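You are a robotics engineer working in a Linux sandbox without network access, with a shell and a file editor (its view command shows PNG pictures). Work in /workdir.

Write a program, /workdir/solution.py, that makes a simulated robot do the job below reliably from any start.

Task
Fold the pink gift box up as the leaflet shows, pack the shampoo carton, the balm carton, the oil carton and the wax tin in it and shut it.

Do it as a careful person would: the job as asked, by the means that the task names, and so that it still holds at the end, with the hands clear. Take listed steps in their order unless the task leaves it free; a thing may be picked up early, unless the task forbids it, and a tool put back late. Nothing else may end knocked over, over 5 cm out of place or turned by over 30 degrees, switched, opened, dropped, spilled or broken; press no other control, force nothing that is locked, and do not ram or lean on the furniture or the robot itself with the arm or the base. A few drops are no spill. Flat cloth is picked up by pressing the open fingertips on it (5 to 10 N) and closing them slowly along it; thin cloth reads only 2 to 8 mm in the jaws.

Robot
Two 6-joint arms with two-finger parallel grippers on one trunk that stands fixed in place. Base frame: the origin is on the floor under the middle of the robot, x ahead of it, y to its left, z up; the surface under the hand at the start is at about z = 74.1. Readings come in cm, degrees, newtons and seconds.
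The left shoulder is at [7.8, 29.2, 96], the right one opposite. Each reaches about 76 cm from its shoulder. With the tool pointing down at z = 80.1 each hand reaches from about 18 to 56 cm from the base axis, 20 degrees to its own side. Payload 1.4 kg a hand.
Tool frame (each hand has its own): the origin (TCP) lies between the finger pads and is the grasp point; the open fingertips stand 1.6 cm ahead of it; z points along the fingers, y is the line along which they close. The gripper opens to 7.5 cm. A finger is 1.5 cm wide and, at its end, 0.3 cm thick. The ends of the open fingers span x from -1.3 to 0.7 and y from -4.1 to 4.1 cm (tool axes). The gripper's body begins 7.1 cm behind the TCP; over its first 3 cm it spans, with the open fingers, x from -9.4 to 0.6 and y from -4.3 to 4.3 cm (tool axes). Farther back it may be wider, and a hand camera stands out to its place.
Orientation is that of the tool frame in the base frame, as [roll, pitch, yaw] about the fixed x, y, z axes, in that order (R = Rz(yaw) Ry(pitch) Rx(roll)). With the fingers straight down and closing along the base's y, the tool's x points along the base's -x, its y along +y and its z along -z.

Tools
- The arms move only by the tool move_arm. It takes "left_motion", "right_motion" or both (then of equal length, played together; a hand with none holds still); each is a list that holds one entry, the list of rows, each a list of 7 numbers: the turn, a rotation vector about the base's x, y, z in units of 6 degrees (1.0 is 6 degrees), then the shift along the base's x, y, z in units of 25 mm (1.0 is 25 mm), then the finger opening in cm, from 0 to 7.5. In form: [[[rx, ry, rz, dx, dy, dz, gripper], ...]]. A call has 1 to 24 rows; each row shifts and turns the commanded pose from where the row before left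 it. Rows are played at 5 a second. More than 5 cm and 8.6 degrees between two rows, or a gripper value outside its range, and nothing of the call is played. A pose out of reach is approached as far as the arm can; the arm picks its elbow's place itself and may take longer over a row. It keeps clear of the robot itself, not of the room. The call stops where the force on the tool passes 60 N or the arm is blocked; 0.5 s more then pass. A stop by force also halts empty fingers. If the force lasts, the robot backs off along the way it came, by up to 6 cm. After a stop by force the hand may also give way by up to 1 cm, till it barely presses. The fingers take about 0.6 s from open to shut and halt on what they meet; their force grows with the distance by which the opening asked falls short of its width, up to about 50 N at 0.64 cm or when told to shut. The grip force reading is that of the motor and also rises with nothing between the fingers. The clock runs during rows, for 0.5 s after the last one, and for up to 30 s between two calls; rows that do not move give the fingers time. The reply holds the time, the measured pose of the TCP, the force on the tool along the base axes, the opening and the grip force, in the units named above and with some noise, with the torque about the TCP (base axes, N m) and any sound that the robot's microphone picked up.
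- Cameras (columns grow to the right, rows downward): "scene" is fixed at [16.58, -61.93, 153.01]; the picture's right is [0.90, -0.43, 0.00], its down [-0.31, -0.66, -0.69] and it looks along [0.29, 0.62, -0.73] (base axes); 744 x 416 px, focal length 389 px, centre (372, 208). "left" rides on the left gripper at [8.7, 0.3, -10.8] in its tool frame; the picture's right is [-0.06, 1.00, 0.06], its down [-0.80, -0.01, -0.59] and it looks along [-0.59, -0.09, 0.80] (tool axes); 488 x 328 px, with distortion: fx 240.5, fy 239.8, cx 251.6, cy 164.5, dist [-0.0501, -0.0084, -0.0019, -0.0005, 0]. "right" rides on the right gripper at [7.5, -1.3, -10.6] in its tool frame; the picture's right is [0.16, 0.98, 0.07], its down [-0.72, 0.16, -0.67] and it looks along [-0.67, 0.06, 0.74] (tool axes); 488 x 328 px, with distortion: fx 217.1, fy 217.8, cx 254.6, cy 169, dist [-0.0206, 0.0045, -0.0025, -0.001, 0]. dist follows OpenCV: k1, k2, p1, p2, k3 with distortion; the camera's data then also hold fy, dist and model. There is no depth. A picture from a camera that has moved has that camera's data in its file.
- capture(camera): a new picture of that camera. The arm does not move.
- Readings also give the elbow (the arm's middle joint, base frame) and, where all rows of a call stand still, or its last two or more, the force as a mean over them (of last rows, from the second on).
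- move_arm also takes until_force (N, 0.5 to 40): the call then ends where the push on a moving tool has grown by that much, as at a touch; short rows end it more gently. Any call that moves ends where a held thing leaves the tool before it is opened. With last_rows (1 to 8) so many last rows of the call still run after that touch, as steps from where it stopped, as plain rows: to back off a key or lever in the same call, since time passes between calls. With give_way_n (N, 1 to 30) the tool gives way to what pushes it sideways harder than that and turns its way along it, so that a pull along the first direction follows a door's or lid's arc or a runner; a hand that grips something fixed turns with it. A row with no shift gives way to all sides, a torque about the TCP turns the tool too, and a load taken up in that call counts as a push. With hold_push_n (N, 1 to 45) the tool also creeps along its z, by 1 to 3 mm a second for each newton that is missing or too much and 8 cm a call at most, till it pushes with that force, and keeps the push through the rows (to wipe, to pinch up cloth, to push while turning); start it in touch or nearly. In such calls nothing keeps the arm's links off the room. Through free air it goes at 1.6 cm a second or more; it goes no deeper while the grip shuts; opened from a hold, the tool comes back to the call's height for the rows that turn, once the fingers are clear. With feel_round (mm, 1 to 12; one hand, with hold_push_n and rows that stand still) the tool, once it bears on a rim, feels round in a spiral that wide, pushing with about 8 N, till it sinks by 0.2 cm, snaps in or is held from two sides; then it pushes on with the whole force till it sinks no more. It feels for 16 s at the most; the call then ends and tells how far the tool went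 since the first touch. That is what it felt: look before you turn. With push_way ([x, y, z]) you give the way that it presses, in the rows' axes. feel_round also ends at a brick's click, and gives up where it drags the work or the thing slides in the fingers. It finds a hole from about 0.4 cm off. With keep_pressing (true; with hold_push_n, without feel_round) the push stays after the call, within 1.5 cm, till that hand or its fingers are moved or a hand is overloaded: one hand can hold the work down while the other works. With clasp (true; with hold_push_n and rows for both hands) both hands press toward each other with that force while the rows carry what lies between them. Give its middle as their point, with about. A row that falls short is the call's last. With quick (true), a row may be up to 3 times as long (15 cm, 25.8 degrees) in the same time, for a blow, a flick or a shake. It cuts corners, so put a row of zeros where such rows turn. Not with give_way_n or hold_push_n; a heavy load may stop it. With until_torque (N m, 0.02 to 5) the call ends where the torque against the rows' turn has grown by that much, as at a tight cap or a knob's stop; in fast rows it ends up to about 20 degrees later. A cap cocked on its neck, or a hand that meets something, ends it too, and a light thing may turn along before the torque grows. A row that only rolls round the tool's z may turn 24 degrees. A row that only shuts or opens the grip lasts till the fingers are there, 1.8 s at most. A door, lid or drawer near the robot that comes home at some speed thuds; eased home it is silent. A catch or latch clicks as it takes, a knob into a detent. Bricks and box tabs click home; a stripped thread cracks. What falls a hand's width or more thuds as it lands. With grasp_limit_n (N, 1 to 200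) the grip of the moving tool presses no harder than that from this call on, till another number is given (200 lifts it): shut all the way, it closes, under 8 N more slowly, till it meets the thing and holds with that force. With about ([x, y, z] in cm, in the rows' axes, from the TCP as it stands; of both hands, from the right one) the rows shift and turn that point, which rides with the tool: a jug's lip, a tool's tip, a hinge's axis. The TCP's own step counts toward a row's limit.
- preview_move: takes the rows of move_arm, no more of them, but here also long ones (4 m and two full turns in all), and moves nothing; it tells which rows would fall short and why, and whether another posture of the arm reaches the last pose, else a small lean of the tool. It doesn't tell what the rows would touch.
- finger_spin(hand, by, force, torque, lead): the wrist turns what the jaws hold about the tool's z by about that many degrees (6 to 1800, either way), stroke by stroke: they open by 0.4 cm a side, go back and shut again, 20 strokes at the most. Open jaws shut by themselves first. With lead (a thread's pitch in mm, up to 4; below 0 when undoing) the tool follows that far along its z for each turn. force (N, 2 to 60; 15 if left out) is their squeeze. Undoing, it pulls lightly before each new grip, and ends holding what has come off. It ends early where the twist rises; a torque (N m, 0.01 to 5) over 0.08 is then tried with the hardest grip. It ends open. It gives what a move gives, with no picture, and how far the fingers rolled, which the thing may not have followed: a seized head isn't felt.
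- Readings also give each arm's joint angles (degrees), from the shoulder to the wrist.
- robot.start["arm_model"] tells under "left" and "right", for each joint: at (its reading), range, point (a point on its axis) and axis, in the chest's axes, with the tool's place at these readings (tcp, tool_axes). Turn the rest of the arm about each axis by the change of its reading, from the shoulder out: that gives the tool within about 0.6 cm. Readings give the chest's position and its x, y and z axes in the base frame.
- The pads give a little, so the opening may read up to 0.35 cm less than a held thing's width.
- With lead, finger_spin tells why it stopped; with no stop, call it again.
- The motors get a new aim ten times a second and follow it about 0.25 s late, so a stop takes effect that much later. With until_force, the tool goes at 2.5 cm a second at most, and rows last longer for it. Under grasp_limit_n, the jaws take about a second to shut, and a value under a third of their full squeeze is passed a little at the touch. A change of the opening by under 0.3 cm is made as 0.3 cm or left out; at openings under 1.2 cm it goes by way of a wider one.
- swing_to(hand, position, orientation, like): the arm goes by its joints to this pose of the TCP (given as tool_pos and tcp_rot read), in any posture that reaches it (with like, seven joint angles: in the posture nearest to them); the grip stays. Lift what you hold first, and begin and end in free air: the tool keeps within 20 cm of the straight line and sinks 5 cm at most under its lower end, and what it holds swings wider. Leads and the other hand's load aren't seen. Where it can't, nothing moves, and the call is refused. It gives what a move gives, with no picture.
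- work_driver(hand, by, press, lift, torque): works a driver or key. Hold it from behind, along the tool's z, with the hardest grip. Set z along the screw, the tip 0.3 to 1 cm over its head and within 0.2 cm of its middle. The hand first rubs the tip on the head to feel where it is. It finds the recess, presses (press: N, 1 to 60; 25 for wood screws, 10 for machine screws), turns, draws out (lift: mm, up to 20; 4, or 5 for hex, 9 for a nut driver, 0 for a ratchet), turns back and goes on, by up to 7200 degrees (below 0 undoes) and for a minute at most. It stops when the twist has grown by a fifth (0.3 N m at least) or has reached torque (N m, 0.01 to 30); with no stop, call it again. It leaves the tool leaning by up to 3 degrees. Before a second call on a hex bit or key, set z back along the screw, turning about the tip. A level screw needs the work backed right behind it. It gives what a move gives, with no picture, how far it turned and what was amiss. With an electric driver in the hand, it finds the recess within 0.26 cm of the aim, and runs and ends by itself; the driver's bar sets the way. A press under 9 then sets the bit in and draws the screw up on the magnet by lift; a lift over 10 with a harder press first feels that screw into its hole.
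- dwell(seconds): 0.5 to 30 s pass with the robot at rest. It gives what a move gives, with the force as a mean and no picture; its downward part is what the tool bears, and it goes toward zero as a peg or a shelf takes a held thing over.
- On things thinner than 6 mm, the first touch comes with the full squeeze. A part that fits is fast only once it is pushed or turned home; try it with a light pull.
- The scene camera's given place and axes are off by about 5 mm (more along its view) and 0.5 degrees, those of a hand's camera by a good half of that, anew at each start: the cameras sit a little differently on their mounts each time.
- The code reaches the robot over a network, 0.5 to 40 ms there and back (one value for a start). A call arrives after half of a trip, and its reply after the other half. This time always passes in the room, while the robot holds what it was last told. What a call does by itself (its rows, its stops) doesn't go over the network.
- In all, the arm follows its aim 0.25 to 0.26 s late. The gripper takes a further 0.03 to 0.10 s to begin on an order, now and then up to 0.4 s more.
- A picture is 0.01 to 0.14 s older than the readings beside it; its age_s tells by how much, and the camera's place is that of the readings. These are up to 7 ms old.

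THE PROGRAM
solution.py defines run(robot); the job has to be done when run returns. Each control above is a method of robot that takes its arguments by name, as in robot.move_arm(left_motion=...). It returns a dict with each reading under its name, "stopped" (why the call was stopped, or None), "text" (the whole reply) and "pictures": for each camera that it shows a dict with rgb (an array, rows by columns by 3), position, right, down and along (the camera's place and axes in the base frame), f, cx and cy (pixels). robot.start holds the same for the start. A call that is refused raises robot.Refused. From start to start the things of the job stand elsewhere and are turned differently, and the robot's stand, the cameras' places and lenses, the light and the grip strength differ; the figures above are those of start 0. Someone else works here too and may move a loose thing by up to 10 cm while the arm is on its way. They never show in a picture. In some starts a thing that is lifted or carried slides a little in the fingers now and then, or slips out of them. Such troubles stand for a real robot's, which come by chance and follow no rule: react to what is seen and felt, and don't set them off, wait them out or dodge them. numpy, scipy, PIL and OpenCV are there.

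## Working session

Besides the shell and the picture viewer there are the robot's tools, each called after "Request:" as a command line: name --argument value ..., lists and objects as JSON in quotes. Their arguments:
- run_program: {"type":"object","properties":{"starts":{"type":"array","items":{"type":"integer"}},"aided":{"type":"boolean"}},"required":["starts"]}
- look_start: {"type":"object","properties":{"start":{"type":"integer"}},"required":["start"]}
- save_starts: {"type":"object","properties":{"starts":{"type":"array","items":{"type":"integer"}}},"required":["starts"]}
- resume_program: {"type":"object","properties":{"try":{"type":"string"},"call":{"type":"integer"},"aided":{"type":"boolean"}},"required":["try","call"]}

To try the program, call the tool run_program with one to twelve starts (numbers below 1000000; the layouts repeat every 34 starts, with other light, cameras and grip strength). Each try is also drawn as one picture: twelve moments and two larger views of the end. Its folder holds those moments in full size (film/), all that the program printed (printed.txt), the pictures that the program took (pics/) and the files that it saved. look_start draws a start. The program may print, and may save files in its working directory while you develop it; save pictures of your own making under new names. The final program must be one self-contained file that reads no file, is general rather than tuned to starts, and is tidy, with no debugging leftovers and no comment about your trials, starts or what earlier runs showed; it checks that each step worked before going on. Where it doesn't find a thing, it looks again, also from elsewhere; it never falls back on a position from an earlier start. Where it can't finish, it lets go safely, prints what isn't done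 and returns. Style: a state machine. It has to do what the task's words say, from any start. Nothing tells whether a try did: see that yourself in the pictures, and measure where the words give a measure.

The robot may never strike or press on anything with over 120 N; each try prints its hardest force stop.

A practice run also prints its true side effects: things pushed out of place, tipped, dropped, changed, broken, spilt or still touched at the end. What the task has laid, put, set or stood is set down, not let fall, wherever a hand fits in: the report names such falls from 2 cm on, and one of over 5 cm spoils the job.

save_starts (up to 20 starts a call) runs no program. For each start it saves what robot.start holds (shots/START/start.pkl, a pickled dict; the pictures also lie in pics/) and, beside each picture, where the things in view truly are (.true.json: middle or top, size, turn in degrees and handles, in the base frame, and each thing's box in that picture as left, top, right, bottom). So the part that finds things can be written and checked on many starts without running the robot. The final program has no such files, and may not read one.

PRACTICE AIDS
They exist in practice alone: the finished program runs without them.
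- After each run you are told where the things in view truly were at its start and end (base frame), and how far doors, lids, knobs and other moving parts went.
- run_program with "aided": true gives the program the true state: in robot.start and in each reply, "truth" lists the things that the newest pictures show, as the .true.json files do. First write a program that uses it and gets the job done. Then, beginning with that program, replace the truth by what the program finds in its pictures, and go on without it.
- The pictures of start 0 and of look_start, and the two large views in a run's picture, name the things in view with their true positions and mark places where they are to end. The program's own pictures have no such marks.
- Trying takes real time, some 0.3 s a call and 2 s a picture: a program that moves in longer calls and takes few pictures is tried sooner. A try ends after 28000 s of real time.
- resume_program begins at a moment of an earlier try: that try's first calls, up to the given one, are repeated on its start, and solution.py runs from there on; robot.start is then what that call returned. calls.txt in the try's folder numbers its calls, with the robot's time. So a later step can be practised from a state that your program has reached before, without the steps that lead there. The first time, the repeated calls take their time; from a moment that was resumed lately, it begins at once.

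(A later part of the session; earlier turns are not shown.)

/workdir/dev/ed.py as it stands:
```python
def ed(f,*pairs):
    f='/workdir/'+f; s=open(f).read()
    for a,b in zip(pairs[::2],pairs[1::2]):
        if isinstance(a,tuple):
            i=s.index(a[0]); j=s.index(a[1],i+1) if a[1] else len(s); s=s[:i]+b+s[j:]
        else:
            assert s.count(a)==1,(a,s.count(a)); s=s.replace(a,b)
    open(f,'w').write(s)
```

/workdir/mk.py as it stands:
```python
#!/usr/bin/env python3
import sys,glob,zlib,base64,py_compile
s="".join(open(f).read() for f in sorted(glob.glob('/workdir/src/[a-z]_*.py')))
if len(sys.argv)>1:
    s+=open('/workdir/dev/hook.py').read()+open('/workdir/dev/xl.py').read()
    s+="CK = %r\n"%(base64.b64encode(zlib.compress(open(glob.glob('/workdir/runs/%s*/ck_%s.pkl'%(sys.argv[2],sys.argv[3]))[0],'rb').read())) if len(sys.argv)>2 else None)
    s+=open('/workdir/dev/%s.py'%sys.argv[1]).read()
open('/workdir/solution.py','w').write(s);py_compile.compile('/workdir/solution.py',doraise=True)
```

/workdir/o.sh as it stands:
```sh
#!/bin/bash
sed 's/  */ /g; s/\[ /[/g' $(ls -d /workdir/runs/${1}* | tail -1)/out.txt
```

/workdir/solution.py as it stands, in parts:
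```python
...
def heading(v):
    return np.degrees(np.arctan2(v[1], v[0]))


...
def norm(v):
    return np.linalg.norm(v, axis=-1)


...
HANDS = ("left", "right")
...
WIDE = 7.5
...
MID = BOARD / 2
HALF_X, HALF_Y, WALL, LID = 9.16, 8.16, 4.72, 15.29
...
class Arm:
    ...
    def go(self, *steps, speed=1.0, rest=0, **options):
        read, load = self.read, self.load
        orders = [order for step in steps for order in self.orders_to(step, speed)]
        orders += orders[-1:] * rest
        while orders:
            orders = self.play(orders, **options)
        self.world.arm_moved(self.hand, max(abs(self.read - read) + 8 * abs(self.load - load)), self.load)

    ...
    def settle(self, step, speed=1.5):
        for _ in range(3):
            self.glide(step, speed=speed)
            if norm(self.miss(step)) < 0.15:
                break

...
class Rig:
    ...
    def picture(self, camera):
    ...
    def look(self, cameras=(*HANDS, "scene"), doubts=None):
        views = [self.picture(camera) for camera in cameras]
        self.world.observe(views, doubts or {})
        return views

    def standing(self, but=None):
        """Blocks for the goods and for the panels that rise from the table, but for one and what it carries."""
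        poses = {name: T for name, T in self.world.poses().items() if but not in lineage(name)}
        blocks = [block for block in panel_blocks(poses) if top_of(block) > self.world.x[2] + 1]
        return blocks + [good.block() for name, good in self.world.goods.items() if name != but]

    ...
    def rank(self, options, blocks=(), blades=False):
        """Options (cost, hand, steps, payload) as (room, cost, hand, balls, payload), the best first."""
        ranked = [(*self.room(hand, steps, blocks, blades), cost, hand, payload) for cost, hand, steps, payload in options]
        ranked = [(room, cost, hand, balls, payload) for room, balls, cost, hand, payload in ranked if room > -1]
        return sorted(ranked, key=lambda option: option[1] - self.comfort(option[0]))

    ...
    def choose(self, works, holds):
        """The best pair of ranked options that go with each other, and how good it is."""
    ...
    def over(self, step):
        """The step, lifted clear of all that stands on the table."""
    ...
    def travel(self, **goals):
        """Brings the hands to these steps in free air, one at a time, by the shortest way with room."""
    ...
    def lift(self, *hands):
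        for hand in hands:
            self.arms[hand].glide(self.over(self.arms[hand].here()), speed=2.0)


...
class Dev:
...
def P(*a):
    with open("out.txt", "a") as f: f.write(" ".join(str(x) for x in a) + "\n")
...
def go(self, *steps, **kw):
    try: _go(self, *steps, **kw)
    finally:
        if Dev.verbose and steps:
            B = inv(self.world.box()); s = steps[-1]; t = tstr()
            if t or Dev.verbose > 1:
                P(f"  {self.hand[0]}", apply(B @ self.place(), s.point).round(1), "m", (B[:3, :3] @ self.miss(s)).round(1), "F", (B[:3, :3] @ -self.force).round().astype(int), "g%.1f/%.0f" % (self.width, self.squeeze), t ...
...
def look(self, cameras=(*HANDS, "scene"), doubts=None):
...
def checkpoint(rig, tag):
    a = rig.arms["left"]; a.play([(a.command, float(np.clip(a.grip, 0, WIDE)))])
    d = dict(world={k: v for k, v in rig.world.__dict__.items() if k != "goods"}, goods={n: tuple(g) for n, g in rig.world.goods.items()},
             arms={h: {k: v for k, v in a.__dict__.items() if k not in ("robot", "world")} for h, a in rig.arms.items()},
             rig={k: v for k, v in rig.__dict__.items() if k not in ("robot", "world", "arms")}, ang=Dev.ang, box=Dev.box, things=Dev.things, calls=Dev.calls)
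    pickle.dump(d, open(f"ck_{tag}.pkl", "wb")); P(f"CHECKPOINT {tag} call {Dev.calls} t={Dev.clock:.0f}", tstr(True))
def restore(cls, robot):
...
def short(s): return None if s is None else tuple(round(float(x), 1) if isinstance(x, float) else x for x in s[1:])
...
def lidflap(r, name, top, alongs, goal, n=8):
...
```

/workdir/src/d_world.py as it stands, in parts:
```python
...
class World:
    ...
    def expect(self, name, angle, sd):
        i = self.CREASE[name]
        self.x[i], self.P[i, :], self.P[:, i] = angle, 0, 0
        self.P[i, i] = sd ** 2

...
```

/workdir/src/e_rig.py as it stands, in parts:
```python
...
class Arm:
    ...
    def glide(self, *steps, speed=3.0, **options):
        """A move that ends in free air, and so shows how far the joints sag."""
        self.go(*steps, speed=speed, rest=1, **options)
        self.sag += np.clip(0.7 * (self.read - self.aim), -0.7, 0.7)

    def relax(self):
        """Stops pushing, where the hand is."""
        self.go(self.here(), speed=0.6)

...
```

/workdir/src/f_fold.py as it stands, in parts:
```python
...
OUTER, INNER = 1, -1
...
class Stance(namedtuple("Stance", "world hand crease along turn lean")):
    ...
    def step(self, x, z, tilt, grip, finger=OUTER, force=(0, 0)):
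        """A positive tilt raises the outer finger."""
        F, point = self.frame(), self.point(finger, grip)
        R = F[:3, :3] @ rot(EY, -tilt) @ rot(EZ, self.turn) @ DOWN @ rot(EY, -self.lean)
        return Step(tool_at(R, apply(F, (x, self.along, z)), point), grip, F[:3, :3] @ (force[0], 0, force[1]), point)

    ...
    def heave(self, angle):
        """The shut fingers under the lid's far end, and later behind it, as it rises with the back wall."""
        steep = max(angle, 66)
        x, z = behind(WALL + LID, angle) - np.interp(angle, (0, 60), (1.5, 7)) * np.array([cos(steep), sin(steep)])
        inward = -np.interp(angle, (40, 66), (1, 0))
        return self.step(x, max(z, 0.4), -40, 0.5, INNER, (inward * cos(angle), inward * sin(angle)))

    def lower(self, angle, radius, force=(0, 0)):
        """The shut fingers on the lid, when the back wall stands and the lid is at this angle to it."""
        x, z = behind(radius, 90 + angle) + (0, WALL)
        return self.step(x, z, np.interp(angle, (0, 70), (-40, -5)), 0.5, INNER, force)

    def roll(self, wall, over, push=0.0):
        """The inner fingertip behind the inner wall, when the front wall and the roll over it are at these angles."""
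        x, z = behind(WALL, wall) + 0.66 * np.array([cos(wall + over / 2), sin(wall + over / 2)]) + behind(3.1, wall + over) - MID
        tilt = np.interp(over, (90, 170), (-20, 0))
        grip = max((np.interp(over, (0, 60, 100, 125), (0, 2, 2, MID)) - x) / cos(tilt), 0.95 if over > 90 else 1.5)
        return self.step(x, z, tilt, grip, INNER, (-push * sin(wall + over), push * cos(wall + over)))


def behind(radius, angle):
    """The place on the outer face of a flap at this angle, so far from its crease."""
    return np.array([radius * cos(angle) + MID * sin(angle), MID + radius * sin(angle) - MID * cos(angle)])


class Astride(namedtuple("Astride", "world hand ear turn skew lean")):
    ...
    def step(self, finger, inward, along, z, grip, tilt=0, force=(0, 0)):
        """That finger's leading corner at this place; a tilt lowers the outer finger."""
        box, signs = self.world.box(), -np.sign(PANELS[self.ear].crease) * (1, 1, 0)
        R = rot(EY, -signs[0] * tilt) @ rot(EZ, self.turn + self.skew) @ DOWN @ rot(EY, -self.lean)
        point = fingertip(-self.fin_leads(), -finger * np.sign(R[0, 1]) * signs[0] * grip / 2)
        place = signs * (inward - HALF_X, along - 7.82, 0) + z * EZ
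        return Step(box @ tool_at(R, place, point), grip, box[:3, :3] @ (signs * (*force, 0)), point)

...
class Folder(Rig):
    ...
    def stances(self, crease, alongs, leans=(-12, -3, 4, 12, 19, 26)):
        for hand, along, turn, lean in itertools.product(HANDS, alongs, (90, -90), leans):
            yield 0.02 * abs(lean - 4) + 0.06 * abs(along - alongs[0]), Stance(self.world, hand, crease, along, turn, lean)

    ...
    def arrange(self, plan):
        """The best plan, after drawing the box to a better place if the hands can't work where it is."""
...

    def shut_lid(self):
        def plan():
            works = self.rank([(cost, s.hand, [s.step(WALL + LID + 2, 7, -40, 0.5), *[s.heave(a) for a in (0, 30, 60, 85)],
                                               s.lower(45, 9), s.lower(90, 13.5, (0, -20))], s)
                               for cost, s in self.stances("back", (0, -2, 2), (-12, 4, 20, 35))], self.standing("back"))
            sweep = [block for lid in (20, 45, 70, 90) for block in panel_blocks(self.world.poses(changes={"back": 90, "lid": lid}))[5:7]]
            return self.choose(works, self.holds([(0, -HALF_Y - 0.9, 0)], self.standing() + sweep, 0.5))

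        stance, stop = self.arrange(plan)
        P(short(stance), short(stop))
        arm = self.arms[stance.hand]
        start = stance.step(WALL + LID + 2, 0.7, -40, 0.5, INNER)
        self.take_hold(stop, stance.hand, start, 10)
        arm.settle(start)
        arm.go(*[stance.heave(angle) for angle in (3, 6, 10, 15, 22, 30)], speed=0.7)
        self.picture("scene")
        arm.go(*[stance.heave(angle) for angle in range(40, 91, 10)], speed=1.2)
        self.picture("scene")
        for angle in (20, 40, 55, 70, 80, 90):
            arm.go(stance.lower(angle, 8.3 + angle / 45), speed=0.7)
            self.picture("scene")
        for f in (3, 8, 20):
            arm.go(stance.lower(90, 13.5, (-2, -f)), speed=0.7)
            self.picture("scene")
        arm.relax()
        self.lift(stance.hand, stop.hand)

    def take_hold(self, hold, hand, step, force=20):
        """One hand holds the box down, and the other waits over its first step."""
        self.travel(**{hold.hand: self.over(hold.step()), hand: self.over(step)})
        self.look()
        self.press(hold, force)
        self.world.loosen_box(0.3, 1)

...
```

View /workdir/runs/043_start14/film.png

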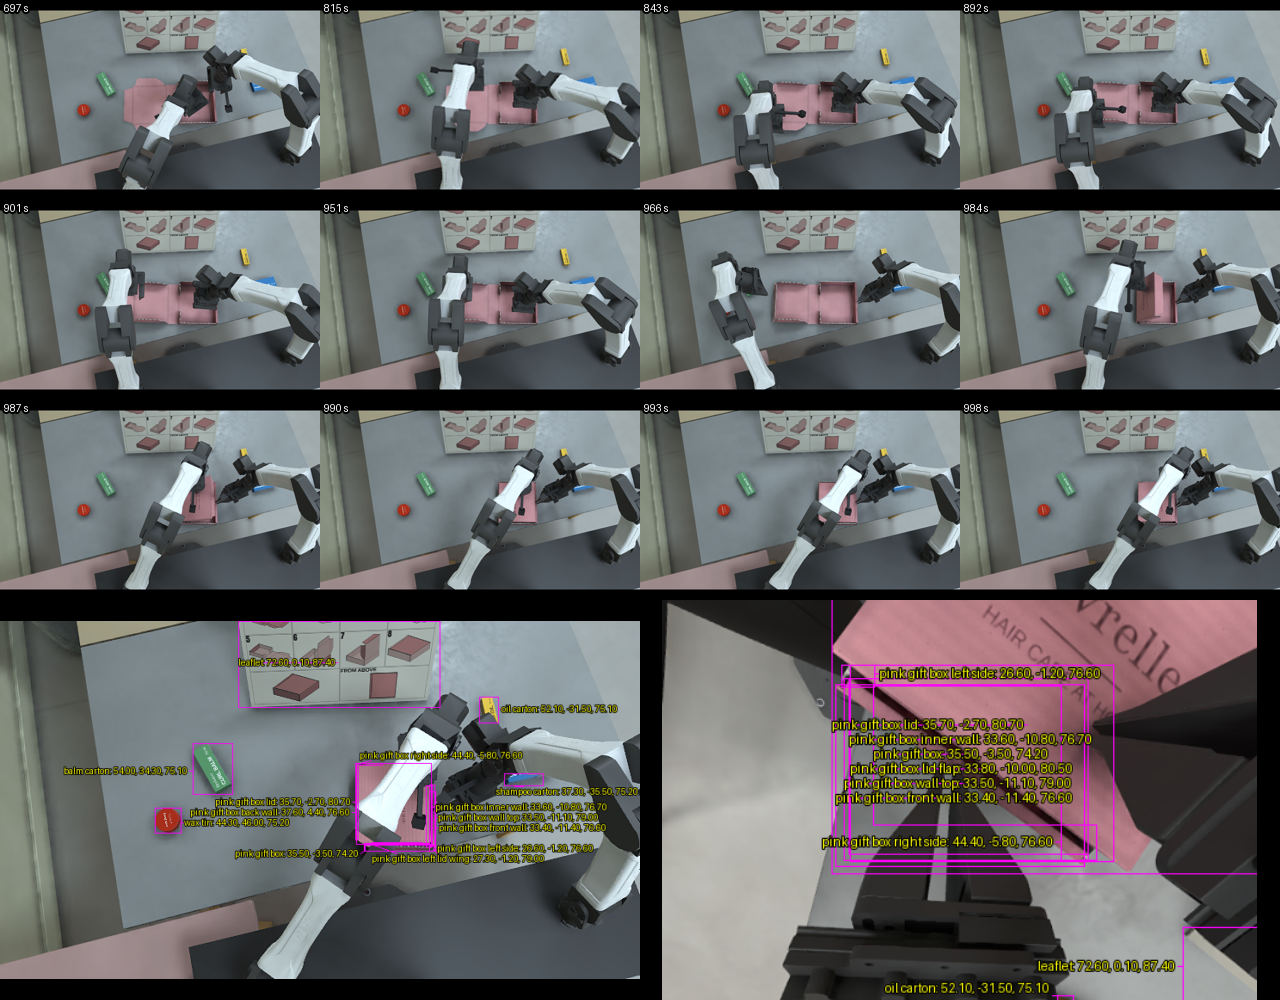

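```bash
cd /workdir && ./o.sh 043 | cut -c1-150 | tail -50; cat runs/043_start14/printed.txt | tail -20; ls runs/043_start14/pics | tail -20; cat shots/14/pics/000_scene.true.json | head -c 5000
```

```text
 look#7 c682 lrs sup 0.88 [-0.9 -1.5 0.2 -2.7] front:86/90
 l [-0. 25. 0.5] m [-0. 0.2 0.2] F [-1 -1 -25] g7.5/0 lid=0
 l [0.1 24.9 0.6] m [0.1 0.1 0.3] F [1 1 -25] g6.1/14 flap=50
 l [0. 24.8 0.6] m [0. -0. 0.3] F [0 0 -25] g5.1/8 flap=79
 l [0.1 25.2 0.6] m [0.1 0.3 0.3] F [-2 1 -25] g7.4/0 flap=37
 l [0.3 25. 2.8] m [0.3 -0.2 0.3] F [-3 0 2] g7.5/0 lid=4
 look#8 c695 ls sup 0.93 [-0.8 -1.5 0.2 -2.6] flap:37/37 front:86/90
 l [0.1 24.3 0.5] m [0.1 0. 0.2] F [-2 0 -26] g7.5/0 lid=0
 l [0.2 24.2 0.5] m [0.2 -0.1 0.3] F [0 2 -24] g5.6/10 flap=72
 l [0.2 24. 0.5] m [0.2 -0.3 0.2] F [2 -1 -25] g4.2/0 flap=103
 l [0.2 25.3 0.8] m [0.2 0.1 0.5] F [0 3 -25] g2.0/14 flap=167
 l [0.2 24.3 0.7] m [0.2 -0. 0.4] F [-2 0 -25] g4.1/0 flap=108
 l [0.1 24.2 0.5] m [0.1 -0.1 0.2] F [-2 0 -26] g7.4/0 flap=94
 l [0.1 24.4 2.5] m [0.1 -0.2 0. ] F [-1 0 -1] g7.5/0 lid=4
 look#9 c706 ls sup 0.90 [-0.8 -1.5 0.2 -2.6] flap:95/94 front:86/90
 l [0. 23.6 0.6] m [0. 0.1 0.3] F [1 -1 -27] g7.5/0 lid=0
 l [-0. 24.7 0.8] m [-0. 0.1 0.4] F [0 1 -26] g2.2/0 flap=172
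 l [0.1 23.6 0.7] m [0.1 0.1 0.4] F [-1 1 -24] g4.8/0 flap=107
 l [0. 23.6 0.6] m [0. 0. 0.3] F [-1 1 -25] g7.4/0 flap=99
 l [-0. 23.6 2.4] m [-0. -0.3 -0.1] F [-4 1 1] g7.5/0 lid=4
 look#10 c716 ls sup 0.92 [-0.8 -1.4 0.2 -2.6] flap:100/99 front:86/90
 look#11 c721 lrs sup 0.93 [-0.8 -1.4 0.2 -2.5] back:5/3
CHECKPOINT tucks call 722 t=956 w-=97 lid=4 be-=92 flap=99 back=3 fe-=90 rim=79 w+=95 front=90 inner=100 s-=89 be+=92 s+=89 fe+=90 box=35.5,-3.7,-14,t
('left', 'back', -2, -90, 4) ('right', 0, -9.1, 300, -20, 0.5)
 r [-0.8 -8.1 7.7] m [-0.4 0.1 0.2] F [0 0 1] g0.5/0 
 l [1.9 30.3 7.5] m [-0.1 -0.1 -0. ] F [0 1 0] g0.5/0 
 look#12 c727 lrs sup 0.80 [-0.8 -1.5 0.2 -2.6] 
 r [-0.2 -8.6 4.6] m [-0.2 0.4 3.4] F [0 13 -23] g0.5/0 
 r [-0.2 -8.6 4.6] m [-0.2 0.5 3.4] F [-1 13 -26] g0.5/0 
 r [-0.2 -8.5 4.6] m [-0.2 0.6 3.4] F [-3 16 -28] g0.5/0 
 >> heard: click, click
 r [-0.5 -8.6 4.1] m [-0.5 0.4 3.8] F [-2 21 -45] g0.5/0 
 l [1.8 30.2 0.6] m [-0.2 -0. -0.1] F [1 1 0] g0.5/0 
 l [1.8 30.2 0.6] m [-0.2 -0. -0.1] F [1 0 -1] g0.5/0 
 l [1.8 30.2 0.6] m [-0.2 -0.1 -0.1] F [0 0 0] g0.5/0 
 l [2.2 24. 6. ] m [0.2 0.2 -0.1] F [0 -1 0] g0.5/0 lid=15
 l [2.3 8.6 13.4] m [0.3 0.3 0.3] F [-1 -2 0] g0.5/0 lid=38 back=63
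 l [2.3 5.6 13.6] m [0.3 0.3 0.4] F [2 -2 0] g0.5/0 lid=35 back=78
 l [2.2 2.5 12.5] m [0.2 0.1 0.5] F [4 -2 -1] g0.5/0 lid=37 back=91
 l [2.3 0.9 10.9] m [0.3 0.4 0.5] F [2 -2 0] g0.5/0 lid=52
 l [2.3 -0.4 8.9] m [0.3 0.6 0.5] F [6 -4 0] g0.5/0 lid=66
 l [2.3 -1. 7.4] m [0.3 0.8 0.6] F [0 -2 -2] g0.5/0 lid=76
 l [2.2 -1.3 5.7] m [0.2 0.8 0.7] F [0 -2 -2] g0.5/1 lid=86
 l [2.1 -3. 5.6] m [0.1 2.4 0.6] F [3 -6 -4] g0.5/0 lid=88
 l [2.2 -3.1 5.6] m [0.2 2.2 0.6] F [4 -8 -10] g0.5/0 
 l [2.2 -3.2 5.1] m [0.2 2.1 0.1] F [-4 -3 -20] g0.5/0 lid=92 rim=81
 l [2.1 -2.8 5.2] m [-0.1 0.2 0.1] F [3 -2 0] g0.5/0 back=89 inner=98
 l [2.2 -2.8 7.9] m [0.1 0. 0.4] F [0 0 0] g0.5/0 lid=78
 r [-2.1 -7.8 5.9] m [-1.2 0. -1.6] F [0 1 1] g0.5/0 
END call 762 t=998 w-=97 lid=79 be-=92 flap=99 back=88 fe-=90 rim=81 w+=95 front=90 inner=98 s-=90 be+=92 s+=90 fe+=90 box=35.5,-3.5,-15,t0
810_scene.json
810_scene.png
812_scene.json
812_scene.png
814_scene.json
814_scene.png
816_scene.json
816_scene.png
818_scene.json
818_scene.png
820_scene.json
820_scene.png
822_scene.json
822_scene.png
826_scene.json
826_scene.png
827_left.json
827_left.png
828_right.json
828_right.png
{"time_s": 0.0, "things": [{"name": "pink gift box", "centre": [39.6, -3.4, 74.2], "size": [18.3, 16.3, 0.3], "yaw": -9.0, "tilt": 0, "foot_top_z": [74.1, 74.4], "box": [405, 151, 497, 248]}, {"name": "shampoo carton", "centre": [37.3, -35.5, 75.2], "size": [10.7, 4.7, 2.3], "yaw": -90.0, "tilt": 0, "foot_top_z": [74.1, 76.4], "box": [587, 153, 644, 191]}, {"name": "pink gift box inside", "top": [39.6, -3.3, 74.4], "size": [15.6, 12.6], "yaw": -9.0}, {"name": "balm carton", "centre": [54.0, 34.3, 75.1], "size": [11.3, 3.9, 2.1], "yaw": 18.0, "tilt": 0, "foot_top_z": [74.1, 76.2], "box": [224, 142, 270, 201]}, {"name": "oil carton",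 "centre": [52.1, -31.5, 75.1], "size": [7.8, 2.5, 2.1], "yaw": -6.0, "tilt": 0, "foot_top_z": [74.1, 76.2]}, {"name": "wax tin", "centre": [44.3, 46.0, 75.2], "size": [5.3, 5.3, 2.3], "yaw": -179.0, "tilt": 0, "foot_top_z": [74.1, 76.4], "box": [180, 217, 210, 246]}, {"name": "pink gift box left lid wing", "centre": [32.6, 18.8, 74.2], "handles": [[31.5, 20.1, 74.2]], "moves": "turns", "axis": [0.16, 0.99, 0.0], "pivot": [34.3, 18.2, 74.2], "now": 0.0, "shut_open": [90.0, 0.0], "box": [319, 247, 385, 272]}, {"name": "pink gift box lid", "centre": [42.9, 16.8, 74.2], "moves": "turns", "axis": [0.99, -0.16, 0.0], "pivot": [41.7, 9.3, 74.2], "now": 0.0, "shut_open": [90.0, 0.0], "box": [322, 161, 388, 252]}, {"name": "pink gift box left back ear", "centre": [29.9, 8.8, 74.2], "handles": [[31.2, 10.6, 74.2]], "moves": "turns", "axis": [0.99, -0.16, 0.0], "pivot": [29.4, 6.2, 74.2], "now": 0.0, "shut_open": [90.0, 0.0], "box": [386, 249, 416, 272]}, {"name": "pink gift box lid flap", "centre": [44.4, 26.3, 74.2], "handles": [[44.6, 27.4, 74.2]], "moves": "turns", "axis": [0.99, -0.16, 0.0], "pivot": [44.1, 24.4, 74.2], "now": 0.0, "shut_open": [90.0, 0.0]}, {"name": "pink gift box back wall", "centre": [41.3, 7.0, 74.2], "moves": "turns", "axis": [0.99, -0.16, 0.0], "pivot": [40.9, 4.6, 74.2], "now": -0.0, "shut_open": [90.0, 0.0], "box": [380, 157, 413, 250]}, {"name": "pink gift box left front ear", "centre": [26.5, -12.2, 74.2], "handles": [[27.1, -14.6, 74.2]], "moves": "turns", "axis": [-0.99, 0.16, 0.0], "pivot": [26.9, -9.3, 74.2], "now": -0.0, "shut_open": [90.0, 0.0], "box": [496, 241, 529, 265]}, {"name": "pink gift box wall top", "centre": [37.5, -16.5, 74.2], "moves": "turns", "axis": [-0.99, 0.16, 0.0], "pivot": [37.5, -16.1, 74.2], "now": -0.0, "shut_open": [90.0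, 0.0], "box": [510, 151, 525, 239]}, {"name": "pink gift box right lid wing", "centre": [53.3, 15.5, 74.2], "handles": [[54.8, 16.3, 74.2]], "moves": "turns", "axis": [-0.16, -0.99, 0.0], "pivot": [51.5, 15.5, 74.2], "now": 0.0, "shut_open": [90.0, 0.0], "box": [352, 144, 378, 162]}, {"name": "pink gift box front wall", "centre": [37.9, -13.8, 74.2], "moves": "turns", "axis": [-0.99, 0.16, 0.0], "pivot": [38.3, -11.5, 74.2], "now": -0.0, "shut_open": [90.0, 0.0], "box": [486, 149, 522, 242]}, {"name": "pink gift box inner wall", "centre": [37.0, -19.1, 74.2], "handles": [[36.8, -20.6, 74.2]], "moves": "turns", "axis": [-0.99, 0.16, 0.0], "pivot": [37.4, -16.8, 74.2], "now": 0.0, "shut_open": [90.0, 0.0], "box": [513, 151, 548, 238]}]}
```

```bash
cd /workdir && python3 - <<'E'
exec(open('dev/ed.py').read())
ed('src/f_fold.py',
('    def lower(self, angle','    def roll('),'''    def lower(self, angle, force=(0, 0)):
        """The inner finger on the lid, at this angle to the upright back wall; the outer one closes in behind the wall."""
        place = behind(np.interp(angle, (66, 90), (5, 6.5)), 90 + angle) + (0, WALL)
        across = (np.interp(angle, (40, 64), (2.5, MID)), 3.8) - place
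        return self.step(*place, max(heading(across), -40), min(norm(across), WIDE), INNER, force)

    def tuck(self, x, z, push=0.0):
        """The shut fingers, with the face that pushes the lid's flap nearly upright."""
        return self.step(x, z, -25, 0.5, INNER, (-push, 0))

''',
('    def shut_lid(self)','    def take_hold('),'''    def lid_stances(self):
        def plan():
            blocks = self.standing("back")
            backs = self.rank([(cost, s.hand, [s.step(WALL + LID + 2, 7, -40, 0.5), *[s.heave(a) for a in (0, 30, 60, 85)],
                                               s.lower(30), s.lower(66), s.lower(90, (0, -12))], s)
                               for cost, s in self.stances("back", (0, -2, 2), (-12, 4, 20, 35))], blocks)
            fronts = self.rank([(cost, s.hand, [s.tuck(5, 9), s.tuck(-1.3, 5.6, 3)], s)
                                for cost, s in self.stances("front", (0, -2, 2), (-12, 4, 20, 35))], blocks)
            return self.choose(backs, fronts)

        return self.arrange(plan)

''')
E
cat > dev/x1.py <<'E'
def main(robot):
    r = restore(Folder, robot); Dev.verbose = 0; W = r.world
    lidflap(r, "wing-", 178, (0, -2, 2), 92)
    checkpoint(r, "w2")
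    lidflap(r, "flap", 112, (0, -3, 3), 48)
    checkpoint(r, "tucks")
    a, b = r.lid_stances(); P(short(a), short(b)); A, B = r.arms[a.hand], r.arms[b.hand]
    start = a.step(WALL + LID + 2, 0.7, -40, 0.5, INNER)
    r.travel(**{a.hand: r.over(start), b.hand: b.tuck(6, 9)}); r.look()
    Dev.verbose = 2
    A.settle(start)
    A.go(*[a.heave(angle) for angle in (3, 6, 10, 15, 22, 30)], speed=0.7)
    A.go(*[a.heave(angle) for angle in range(40, 91, 10)], speed=1.2); r.picture("scene")
    for x in (25, 40, 50, 58, 66):
        A.go(a.lower(x), speed=0.7); r.look()
    for x, z, p in ((3, 8, 0), (1.2, 7.6, 0), (0.2, 6.6, 1), (-0.6, 6, 2), (-1.3, 5.7, 3)):
        B.go(b.tuck(x, z, p), speed=0.5); A.go(a.lower(66, (-p, 0))); r.look()
    checkpoint(r, "in")
    for x, f in ((72, 2), (78, 4), (82, 6)):
        A.go(a.lower(x, (-3, -f)), speed=0.3); r.look()
    B.go(b.tuck(0, 5.9), speed=0.5); A.go(a.lower(86, (0, -3)), speed=0.3); r.look()
    A.go(a.lower(89, (0, -8)), speed=0.3); r.look()
    A.go(a.lower(66), speed=0.3); r.look()
    r.lift(*HANDS); r.look(); robot.dwell(seconds=30); r.look()
E
./mk.py x1 042 w1; grep -n "lidflap" runs/043_start14/solution.py | tail -3
```

```text
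1329:def lidflap(r, name, top, alongs, goal, n=8):
1351:    lidflap(r, "wing-", 178, (0, 2, -2), 88)
1352:    lidflap(r, "flap", 178, (0, 2, -2), 96, 5); checkpoint(r, "tucks")
```

Request:
resume_program --try "042_start14" --call 618 --aided true

```text
start 14: the program ran to its end; ended at 1039 s after 206 calls; force stops 0; side effects: care box hangs over the edge; picture: runs/046_start14/film.png
truly, at the start (base frame, cm): pink gift box middle [39.6, -3.4, 74.2], turned -9.0 degrees; shampoo carton middle [37.3, -35.5, 75.2], turned -90.0 degrees; pink gift box inside top [39.6, -3.3, 74.4], turned -9.0 degrees; balm carton middle [54.0, 34.3, 75.1], turned 18.0 degrees; oil carton middle [52.1, -31.5, 75.1], turned -6.0 degrees; wax tin middle [44.3, 46.0, 75.2], turned -179.0 degrees; pink gift box left lid wing middle [32.6, 18.8, 74.2], turned to 0.0 degrees (shut 90.0, open 0.0); pink gift box lid middle [42.9, 16.8, 74.2], turned to 0.0 degrees (shut 90.0, open 0.0); pink gift box left back ear middle [29.9, 8.8, 74.2], turned to 0.0 degrees (shut 90.0, open 0.0); pink gift box lid flap middle [44.4, 26.3, 74.2], turned to 0.0 degrees (shut 90.0, open 0.0); pink gift box back wall middle [41.3, 7.0, 74.2], turned to -0.0 degrees (shut 90.0, open 0.0); pink gift box left front ear middle [26.5, -12.2, 74.2], turned to -0.0 degrees (shut 90.0, open 0.0); pink gift box wall top middle [37.5, -16.5, 74.2], turned to -0.0 degrees (shut 90.0, open 0.0); pink gift box right lid wing middle [53.3, 15.5, 74.2], turned to 0.0 degrees (shut 90.0, open 0.0); pink gift box front wall middle [37.9, -13.8, 74.2], turned to -0.0 degrees (shut 90.0, open 0.0); pink gift box inner wall middle [37.0, -19.1, 74.2], turned to 0.0 degrees (shut 90.0, open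 0.0)
truly, at the end (base frame, cm): pink gift box middle [29.4, -28.7, 74.2], turned -13.0 degrees; pink gift box inside top [29.4, -28.6, 74.4], turned -13.0 degrees; balm carton middle [54.0, 34.3, 75.1], turned 18.0 degrees; oil carton middle [52.1, -31.5, 75.1], turned -6.0 degrees; wax tin middle [44.3, 46.0, 75.2], turned -179.0 degrees; pink gift box lid flap middle [35.5, -1.4, 80.8], turned to 60.9 degrees (shut 90.0, open 0.0); pink gift box lid middle [33.8, -9.0, 76.9], turned to 9.3 degrees (shut 90.0, open 0.0); pink gift box right lid wing middle [42.1, -11.1, 78.7], turned to 95.2 degrees (shut 90.0, open 0.0); pink gift box back wall middle [31.7, -18.5, 74.5], turned to 6.5 degrees (shut 90.0, open 0.0); pink gift box right back ear middle [37.5, -22.7, 76.6], turned to 92.3 degrees (shut 90.0, open 0.0); pink gift box left lid wing middle [25.5, -7.3, 78.7], turned to 97.0 degrees (shut 90.0, open 0.0); pink gift box left back ear middle [24.7, -19.8, 76.6], turned to 92.0 degrees (shut 90.0, open 0.0); pink gift box right side middle [38.3, -30.8, 76.6], turned to 89.0 degrees (shut 90.0, open 0.0); pink gift box left side middle [20.4, -26.7, 76.6], turned to 88.7 degrees (shut 90.0, open 0.0); pink gift box wall top middle [27.6, -36.4, 79.0], turned to 78.6 degrees (shut 90.0, open 0.0); pink gift box inner wall middle [27.7, -36.0, 76.8], turned to 100.3 degrees (shut 90.0, open 0.0)
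truly, parts that move: pink gift box left lid wing turns from 90 (shut) to 0 (open) degrees: 0 at the start, 0 to 172 on the way, 97 at the end; pink gift box lid turns from 90 (shut) to 0 (open) degrees: 0 at the start, 0 to 16.9 on the way, 9.3 at the end; pink gift box left back ear turns from 90 (shut) to 0 (open) degrees: 0 at the start, 0 to 92.1 on the way, 92 at the end; pink gift box lid flap turns from 90 (shut) to 0 (open) degrees: 0 at the start, 0 to 113.6 on the way, 60.9 at the end; pink gift box back wall turns from 90 (shut) to 0 (open) degrees: -0 at the start, -0 to 21.3 on the way, 6.5 at the end; pink gift box left front ear turns from 90 (shut) to 0 (open) degrees: -0 at the start, -0 to -0 on the way, -0 at the end; pink gift box wall top turns from 90 (shut) to 0 (open) degrees: -0 at the start, -0 to 78.7 on the way, 78.6 at the end; pink gift box right lid wing turns from 90 (shut) to 0 (open) degrees: 0 at the start, 0 to 95.4 on the way, 95.2 at the end
```

```bash
cd /workdir && ./o.sh | cut -c1-150
```

```text
wing- ('left', 'wing-', -2, -90, -3) ('right', 0, -3, 90, 20, 6.0)
 look#0 c623 lrs sup 0.89 [-0.8 -1.4 0.2 -2.4] lid:1/4 front:86/90
 look#1 c630 l sup 0.94 [-0.7 -1.4 0.2 -2.4] front:86/90
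 look#2 c642 ls sup 0.91 [-0.8 -1.5 0.2 -2.4] w-:3/3 front:86/90
 look#3 c644 l sup 0.93 [-0.8 -1.5 0.2 -2.3] front:86/90
 look#4 c656 ls sup 0.91 [-0.8 -1.4 0.2 -2.6] w-:18/20 front:86/90
 look#5 c667 ls sup 0.91 [-0.8 -1.5 0.2 -2.5] w-:35/35 front:86/90
 look#6 c680 ls sup 0.92 [-0.8 -1.5 0.2 -2.5] w-:81/80 front:86/90
 look#7 c691 ls sup 0.90 [-0.8 -1.5 0.2 -2.6] w-:98/97 front:86/90
 look#8 c696 lrs sup 0.90 [-0.8 -1.4 0.2 -2.6] back:4/3 front:86/90
CHECKPOINT w2 call 697 t=916 w-=97 lid=4 be-=92 flap=18 back=3 fe-=90 rim=79 w+=95 front=90 inner=100 s-=89 be+=92 s+=89 fe+=90 box=35.6,-3.8,-15,t0
flap ('left', 'flap', 0, -90, 4) ('right', 0, -3, 90, 20, 6.0)
 look#9 c701 lrs sup 0.87 [-0.8 -1.4 0.2 -2.6] be-:96/92 front:86/90
 look#10 c716 ls sup 0.90 [-0.8 -1.4 0.2 -2.4] be-:96/92 flap:37/37 front:86/90
 look#11 c727 ls sup 0.92 [-0.8 -1.4 0.2 -2.4] be-:96/92 flap:62/61 front:86/90
 look#12 c732 lrs sup 0.89 [-0.8 -1.4 0.2 -2.4] back:5/3 front:86/90
CHECKPOINT tucks call 733 t=958 w-=97 lid=4 be-=92 flap=61 back=3 fe-=90 rim=79 w+=95 front=90 inner=100 s-=89 be+=92 s+=89 fe+=90 box=35.6,-3.8,-15,t
('left', 'back', 0, -90, 4) ('right', 'front', 2, 90, 4)
 look#13 c738 lrs sup 0.95 [-0.8 -1.4 0.2 -2.4] front:86/90
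 l [-0.3 30.3 0.6] m [-0.3 0.1 -0.1] F [-1 -2 -2] g0.4/0 
 l [-0.3 30.2 0.6] m [-0.3 -0. -0.1] F [1 0 -1] g0.4/0 
 l [-0.1 30.2 0.7] m [-0.1 0. -0. ] F [1 1 0] g0.4/0 
 l [-0. 23.8 6. ] m [-0. -0. -0.2] F [0 -2 1] g0.4/0 lid=12 back=14 box=35.1,-5.4,-15,t0
 l [-0. 8.4 13.1] m [-0. 0.1 -0. ] F [2 -1 0] g0.4/0 lid=16 back=19 box=32.0,-17.4,-16,t8
 l [0.3 6.2 9.6] m [0.3 -0. 0.2] F [0 0 -1] g7.2/0 back=21 box=31.3,-20.9,-15,t0
 look#14 c748 lrs sup 0.03 [3.5 15.7 0.2 -2.4] lid:2/17 back:5/21 front:86/90
 l [0.3 5.2 8.9] m [0.3 0.1 0.1] F [1 -1 1] g7.5/0 box=31.1,-21.9,-15,t0
 look#15 c752 lrs sup 0.01 [3.7 16.7 0.2 -2.4] front:86/90
 l [0.2 4.5 8.5] m [0.2 0.1 0.3] F [-1 -2 -1] g6.9/0 box=31.0,-22.7,-15,t0
 look#16 c756 lrs sup 0.01 [3.8 17.5 0.2 -2.5] front:86/90
 l [0.2 4.1 7.8] m [0.2 0.1 0.1] F [0 -1 0] g6.2/0 back=18 box=30.8,-23.5,-15,t0
 look#17 c760 lrs sup 0.01 [4. 18.3 0.2 -2.5] front:86/90
 l [0.2 3.8 7.1] m [0.2 0.1 0.1] F [1 -1 0] g5.6/0 lid=14 box=30.6,-24.4,-14,t0
 look#18 c764 lrs sup 0.02 [4.2 19.2 0.2 -3.5] lid:17/14 back:21/17 front:86/90
 r [1.9 -11.1 8. ] m [-0.1 0.1 0. ] F [0 0 1] g0.6/0 back=16
 l [0.2 3.8 7.1] m [0.2 0.1 0.1] F [0 -1 1] g5.6/0 
 look#19 c769 lrs sup 0.04 [4.2 19.2 0.2 -3.4] lid:17/14 back:21/16 front:86/90
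 r [2. -9.3 7.7] m [0. 0. 0.1] F [1 0 0] g0.6/0 
 l [0.3 3.7 7.2] m [0.3 0.1 0.2] F [1 0 0] g5.6/0 
 look#20 c774 lrs sup 0.04 [4.2 19.2 0.2 -3.4] lid:17/14 back:21/17 front:86/90
 r [2.5 -7.8 6.9] m [0.5 0.5 0.3] F [1 -1 0] g0.6/0 
 l [0.2 3.4 7.3] m [0.2 -0.3 0.3] F [3 0 -1] g5.6/0 box=30.6,-24.7,-14,t0
 look#21 c779 lrs sup 0.06 [4.2 19.5 0.2 -3.4] lid:17/14 back:21/17 front:86/90
 r [2.6 -6.5 6.5] m [0.6 1.1 0.5] F [0 1 0] g0.6/0 
 l [0.2 3.1 7.6] m [0.2 -0.5 0.5] F [-1 0 1] g5.6/0 back=18
 look#22 c784 lrs sup 0.05 [4.3 19.6 0.2 -3.4] back:21/18 front:86/90 s+:85/89
 r [2.8 -5.2 6.5] m [0.8 1.7 0.8] F [-3 -1 0] g0.6/0 
 l [0. 2.7 7.8] m [0. -1. 0.7] F [0 -1 0] g5.6/0 box=30.4,-25.2,-14,t0
 look#23 c789 lrs sup 0.02 [4.4 20. 0.2 -3.4] back:21/18 front:86/90 s+:85/89
CHECKPOINT in call 790 t=996 w-=97 lid=14 be-=92 flap=61 back=18 fe-=90 rim=79 w+=95 front=90 inner=100 s-=89 be+=92 s+=89 fe+=90 box=30.4,-25.2,-14,t
 l [0.1 2.3 7. ] m [0.1 -0.8 0.3] F [0 -1 0] g5.9/0 back=16 box=30.2,-26.1,-14,t0
 look#24 c794 lrs sup 0.02 [4.6 20.9 0.2 -3.4] back:21/16 front:86/90 s+:85/89
 l [-0.2 2. 5.6] m [-0.2 -0.6 -0.6] F [2 -1 1] g6.2/0 back=13 box=29.8,-27.2,-14,t0
 look#25 c798 lrs sup 0.07 [5. 22. 0.2 -3.4] lid:17/13 back:21/13 front:86/90 s+:85/89
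 l [-0.4 2. 4.7] m [-0.4 -0.2 -1.2] F [2 -2 0] g6.5/0 lid=12 flap=66 back=10 box=29.5,-28.0,-13,t0
 look#26 c802 lrs sup 0.08 [5.3 22.8 0.2 -4.4] lid:17/12 flap:62/66 front:86/90 s+:85/89
 r [1.9 -7.9 5.9] m [-0.1 0.2 -0. ] F [0 -1 0] g0.6/0 
 l [-0.2 2.6 4.7] m [-0.2 0.7 -0.8] F [-3 0 1] g6.5/0 
 look#27 c807 lrs sup 0.10 [5.3 22.9 0.2 -3.5] lid:17/12 flap:62/66 back:13/10 front:86/90 s+:85/89
 l [-0.6 3.5 2.8] m [-0.6 1.8 -2.3] F [-3 -1 -1] g6.8/0 lid=9 flap=68 back=6 box=29.4,-28.7,-13,t0
 look#28 c811 lrs sup 0.00 [5.4 23.5 0.2 -4.5] lid:17/9 flap:62/68 back:13/6 front:86/90 s+:85/89
 l [0.2 3.5 7.2] m [0.2 -0.1 0.2] F [1 0 0] g5.7/0 flap=61
 look#29 c815 lrs sup 0.01 [5.4 23.5 0.2 -4.5] front:86/90 s+:86/89
 l [0.5 5.7 8. ] m [0.3 -0.2 0.5] F [-2 0 1] g5.7/0 
 r [2.1 -7.9 7.6] m [0.2 0.2 0. ] F [0 0 1] g0.6/0 
 look#30 c820 lrs sup 0.05 [5.4 23.5 0.2 -4.4] front:86/90
 look#31 c824 lrs sup 0.06 [5.4 23.5 0.2 -4.4] front:86/90 s+:92/89
END call 824 t=1039 w-=97 lid=9 be-=92 flap=61 back=6 fe-=90 rim=79 w+=95 front=90 inner=100 s-=89 be+=92 s+=89 fe+=90 box=29.4,-28.7,-13,t0
```

```bash
cd /workdir && cat > dev/x1.py <<'E'
def main(robot):
    r = restore(Folder, robot); Dev.verbose = 0; W = r.world
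    for n, v in (("front", 89.5), ("rim", 79), ("inner", 100)): W.expect(n, v, 0.5)
    a, b = r.lid_stances(); P(short(a), short(b)); A, B = r.arms[a.hand], r.arms[b.hand]
    start = a.step(WALL + LID + 2, 0.7, -40, 0.5, INNER)
    r.travel(**{a.hand: r.over(start), b.hand: b.tuck(3, 9)}); r.look()
    B.settle(b.tuck(1.5, 1)); B.go(b.tuck(0.6, 0.6)); B.go(b.step(0.6, 0.2, -25, 0.5, INNER, (0, -6)))
    A.settle(start)
    Dev.verbose = 2
    A.go(*[a.heave(angle) for angle in (3, 6, 10, 15, 22, 30)], speed=0.7)
    A.go(*[a.heave(angle) for angle in range(40, 91, 10)], speed=1.2)
    def see():
        r.picture("scene")
        for n in ("back", "lid", "flap"): W.expect(n, Dev.ang[n], 2)
        Dev.verbose = 0; r.look(); Dev.verbose = 2
    see()
    for x in (25, 40, 50, 58, 66):
        A.go(a.lower(x), speed=0.7)
    see(); B.relax(); B.glide(b.tuck(3, 2), b.tuck(3.5, 8)); see()
    checkpoint(r, "ajar")
    for x, z, p in ((1.2, 7.6, 0), (0.2, 6.6, 1), (-0.6, 6, 2), (-1.3, 5.7, 3)):
        B.go(b.tuck(x, z, p), speed=0.5); A.go(a.lower(66, (-p, 0)))
    see()
    for x, f in ((72, 2), (78, 4), (82, 6)):
        A.go(a.lower(x, (-3, -f)), speed=0.3)
    see()
    B.go(b.tuck(0, 5.9), speed=0.5); A.go(a.lower(86, (0, -3)), speed=0.3)
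    A.go(a.lower(89, (0, -8)), speed=0.3); see()
    A.go(a.lower(60), speed=0.3); see()
    r.lift(*HANDS); see(); robot.dwell(seconds=30); see()
E
./mk.py x1 046 tucks
```

```text
(no output)
```

Request:
resume_program --try "046_start14" --call 733 --aided true

```text
start 14: the program ran to its end; ended at 1044 s after 76 calls; force stops 0; side effects: care box lid is still touched; picture: runs/047_start14/film.png
truly, at the start (base frame, cm): pink gift box middle [39.6, -3.4, 74.2], turned -9.0 degrees; shampoo carton middle [37.3, -35.5, 75.2], turned -90.0 degrees; pink gift box inside top [39.6, -3.3, 74.4], turned -9.0 degrees; balm carton middle [54.0, 34.3, 75.1], turned 18.0 degrees; oil carton middle [52.1, -31.5, 75.1], turned -6.0 degrees; wax tin middle [44.3, 46.0, 75.2], turned -179.0 degrees; pink gift box left lid wing middle [32.6, 18.8, 74.2], turned to 0.0 degrees (shut 90.0, open 0.0); pink gift box lid middle [42.9, 16.8, 74.2], turned to 0.0 degrees (shut 90.0, open 0.0); pink gift box left back ear middle [29.9, 8.8, 74.2], turned to 0.0 degrees (shut 90.0, open 0.0); pink gift box lid flap middle [44.4, 26.3, 74.2], turned to 0.0 degrees (shut 90.0, open 0.0); pink gift box back wall middle [41.3, 7.0, 74.2], turned to -0.0 degrees (shut 90.0, open 0.0); pink gift box left front ear middle [26.5, -12.2, 74.2], turned to -0.0 degrees (shut 90.0, open 0.0); pink gift box wall top middle [37.5, -16.5, 74.2], turned to -0.0 degrees (shut 90.0, open 0.0); pink gift box right lid wing middle [53.3, 15.5, 74.2], turned to 0.0 degrees (shut 90.0, open 0.0); pink gift box front wall middle [37.9, -13.8, 74.2], turned to -0.0 degrees (shut 90.0, open 0.0); pink gift box inner wall middle [37.0, -19.1, 74.2], turned to 0.0 degrees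 (shut 90.0, open 0.0)
truly, at the end (base frame, cm): pink gift box middle [33.6, -8.7, 74.2], turned -12.0 degrees; shampoo carton middle [37.3, -35.5, 75.2], turned -90.0 degrees; pink gift box inside top [33.6, -8.6, 74.4], turned -12.0 degrees; balm carton middle [54.0, 34.3, 75.1], turned 18.0 degrees; oil carton middle [52.1, -31.5, 75.1], turned -6.0 degrees; wax tin middle [44.3, 46.0, 75.2], turned -179.0 degrees; pink gift box lid middle [35.5, 0.0, 85.9], turned to 40.6 degrees (shut 90.0, open 0.0); pink gift box right lid wing middle [43.4, -3.6, 85.8], turned to 95.2 degrees (shut 90.0, open 0.0); pink gift box lid flap middle [34.8, -3.3, 93.9], turned to 61.1 degrees (shut 90.0, open 0.0); pink gift box back wall middle [35.5, 0.4, 76.3], turned to 60.8 degrees (shut 90.0, open 0.0); pink gift box right back ear middle [41.6, -2.6, 76.6], turned to 92.6 degrees (shut 90.0, open 0.0); pink gift box wall top middle [31.9, -16.4, 79.0], turned to 78.6 degrees (shut 90.0, open 0.0); pink gift box left lid wing middle [26.8, 0.0, 85.8], turned to 96.9 degrees (shut 90.0, open 0.0); pink gift box left back ear middle [28.8, 0.2, 76.6], turned to 92.3 degrees (shut 90.0, open 0.0); pink gift box inner wall middle [32.0, -16.0, 76.8], turned to 100.3 degrees (shut 90.0, open 0.0); pink gift box front wall middle [31.8, -16.7, 76.6], turned to 89.5 degrees (shut 90.0, open 0.0)
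truly, parts that move: pink gift box left lid wing turns from 90 (shut) to 0 (open) degrees: 0 at the start, 0 to 172 on the way, 96.9 at the end; pink gift box lid turns from 90 (shut) to 0 (open) degrees: 0 at the start, 0 to 65.5 on the way, 40.6 at the end; pink gift box left back ear turns from 90 (shut) to 0 (open) degrees: 0 at the start, 0 to 92.5 on the way, 92.3 at the end; pink gift box lid flap turns from 90 (shut) to 0 (open) degrees: 0 at the start, 0 to 113.6 on the way, 61.1 at the end; pink gift box back wall turns from 90 (shut) to 0 (open) degrees: -0 at the start, -0 to 90.7 on the way, 60.8 at the end; pink gift box left front ear turns from 90 (shut) to 0 (open) degrees: -0 at the start, -0 to -0 on the way, -0 at the end; pink gift box wall top turns from 90 (shut) to 0 (open) degrees: -0 at the start, -0 to 78.7 on the way, 78.6 at the end; pink gift box right lid wing turns from 90 (shut) to 0 (open) degrees: 0 at the start, 0 to 95.4 on the way, 95.2 at the end
```

```bash
cd /workdir && ./o.sh | cut -c1-150
```

```text
('left', 'back', 0, -90, 4) ('right', 'front', 2, 90, 4)
 l [0. 23.9 6.2] m [0. 0. 0.] F [1 -1 1] g0.4/0 lid=15 back=16 box=35.5,-4.2,-15,t0
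 l [-0.1 8.6 13.5] m [-0.1 0.2 0.4] F [-4 -2 -1] g0.4/0 lid=31 back=59 box=35.3,-4.2,-14,t7
 look#1 c751 lrs sup 0.42 [-0.5 -1. 0.2 -3.5] 
 l [0. 6.4 9.8] m [0. 0.2 0.3] F [1 -2 -2] g7.2/0 lid=29 back=83 box=34.7,-4.2,-10,t0
 l [0.2 5.2 9.4] m [0.2 0.1 0.6] F [2 -1 -3] g7.5/0 back=90
 l [0.2 4.8 9. ] m [0.2 0.3 0.8] F [1 -2 -1] g6.8/0 lid=34
 l [0.2 4.3 8.4] m [0.2 0.3 0.8] F [2 -1 -2] g6.2/0 lid=43
 l [0.3 3.8 7.8] m [0.3 0.2 0.8] F [1 -2 -3] g5.6/0 lid=52
 look#2 c760 lrs sup 0.32 [0.1 -1. 0.2 -7.5] 
 r [1.8 -9.3 0.1] m [-0.3 -0.1 -0. ] F [0 0 2] g0.5/0 
 r [2.1 -11.7 8.1] m [0.1 -0. 0.1] F [0 0 0] g0.6/0 
 look#3 c766 lrs sup 0.53 [0.1 -1. 0.2 -7.4] 
CHECKPOINT ajar call 767 t=992 w-=97 lid=52 be-=92 flap=61 back=91 fe-=90 rim=79 w+=95 front=90 inner=100 s-=89 be+=92 s+=89 fe+=90 box=34.7,-4.2,-10,
 r [2.2 -9.1 7.7] m [0.2 0.3 0.1] F [-1 0 0] g0.6/0 
 l [0.2 3.8 7.8] m [0.2 0.1 0.8] F [1 -2 -2] g5.6/0 
 r [2.4 -7.6 7. ] m [0.4 0.7 0.4] F [-1 -1 1] g0.6/0 
 l [0.3 3.5 7.9] m [0.3 -0.1 0.9] F [2 -2 -2] g5.6/0 box=34.7,-4.5,-10,t0
 r [2.3 -7.3 6.2] m [0.3 0.2 0.2] F [-2 2 -1] g0.5/0 flap=75
 l [0.3 3.6 7.9] m [0.3 -0.1 0.8] F [-1 -4 -3] g5.6/0 
 r [2.2 -6.8 5.6] m [0.2 0.1 -0.1] F [-1 3 1] g0.5/0 lid=50 flap=88
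 l [0.3 3.5 7.9] m [0.3 -0.1 0.9] F [-1 -4 -2] g5.6/0 
 look#4 c779 lrs sup 0.00 [0.1 -0.7 0.2 -7.4] 
 l [0.3 3.4 8.1] m [0.3 0.3 1.5] F [0 -8 -8] g5.9/0 flap=90
 l [0.3 3.3 8.2] m [0.3 0.7 2. ] F [-2 -9 -12] g6.1/0 flap=92 box=34.6,-4.8,-10,t0
 l [0.3 2.9 7.7] m [0.3 0.7 1.9] F [4 -6 -11] g6.4/0 lid=56 flap=104
 look#5 c786 lrs sup 0.00 [0.2 -0.4 0.2 -7.4] 
 r [2.3 -8.9 5.3] m [0.3 -0.7 -0.6] F [-2 1 0] g0.5/0 lid=64 flap=82
 l [0.3 2.6 7.1] m [0.3 0.6 1.7] F [4 -5 -8] g6.4/0 
 l [0.5 2.5 7.2] m [0.5 0.8 2.1] F [1 -4 -14] g6.7/0 lid=66 flap=78
 look#6 c793 lrs sup 0.00 [0.2 -0.4 0.2 -7.4] 
 l [0.5 3.8 8. ] m [0.5 -0.1 0.5] F [-1 0 0] g6.1/0 lid=52 flap=61 back=86
 look#7 c798 lrs sup 0.03 [0.2 -0.3 0.2 -7.4] 
 l [0.6 6. 11. ] m [0.1 -0.2 0.5] F [0 0 1] g6.1/0 lid=41 back=61 box=33.6,-8.7,-12,t0
 r [2.2 -8.9 14.5] m [0.2 0.1 -0.1] F [0 -1 0] g0.6/0 
 look#8 c804 lrs sup 0.01 [1.2 3.5 0.2 -5.4] 
 look#9 c809 lrs sup 0.01 [1.2 3.5 0.2 -5.4] 
END call 809 t=1043 w-=97 lid=41 be-=92 flap=61 back=61 fe-=90 rim=79 w+=95 front=90 inner=100 s-=89 be+=93 s+=89 fe+=90 box=33.6,-8.7,-12,t0
```

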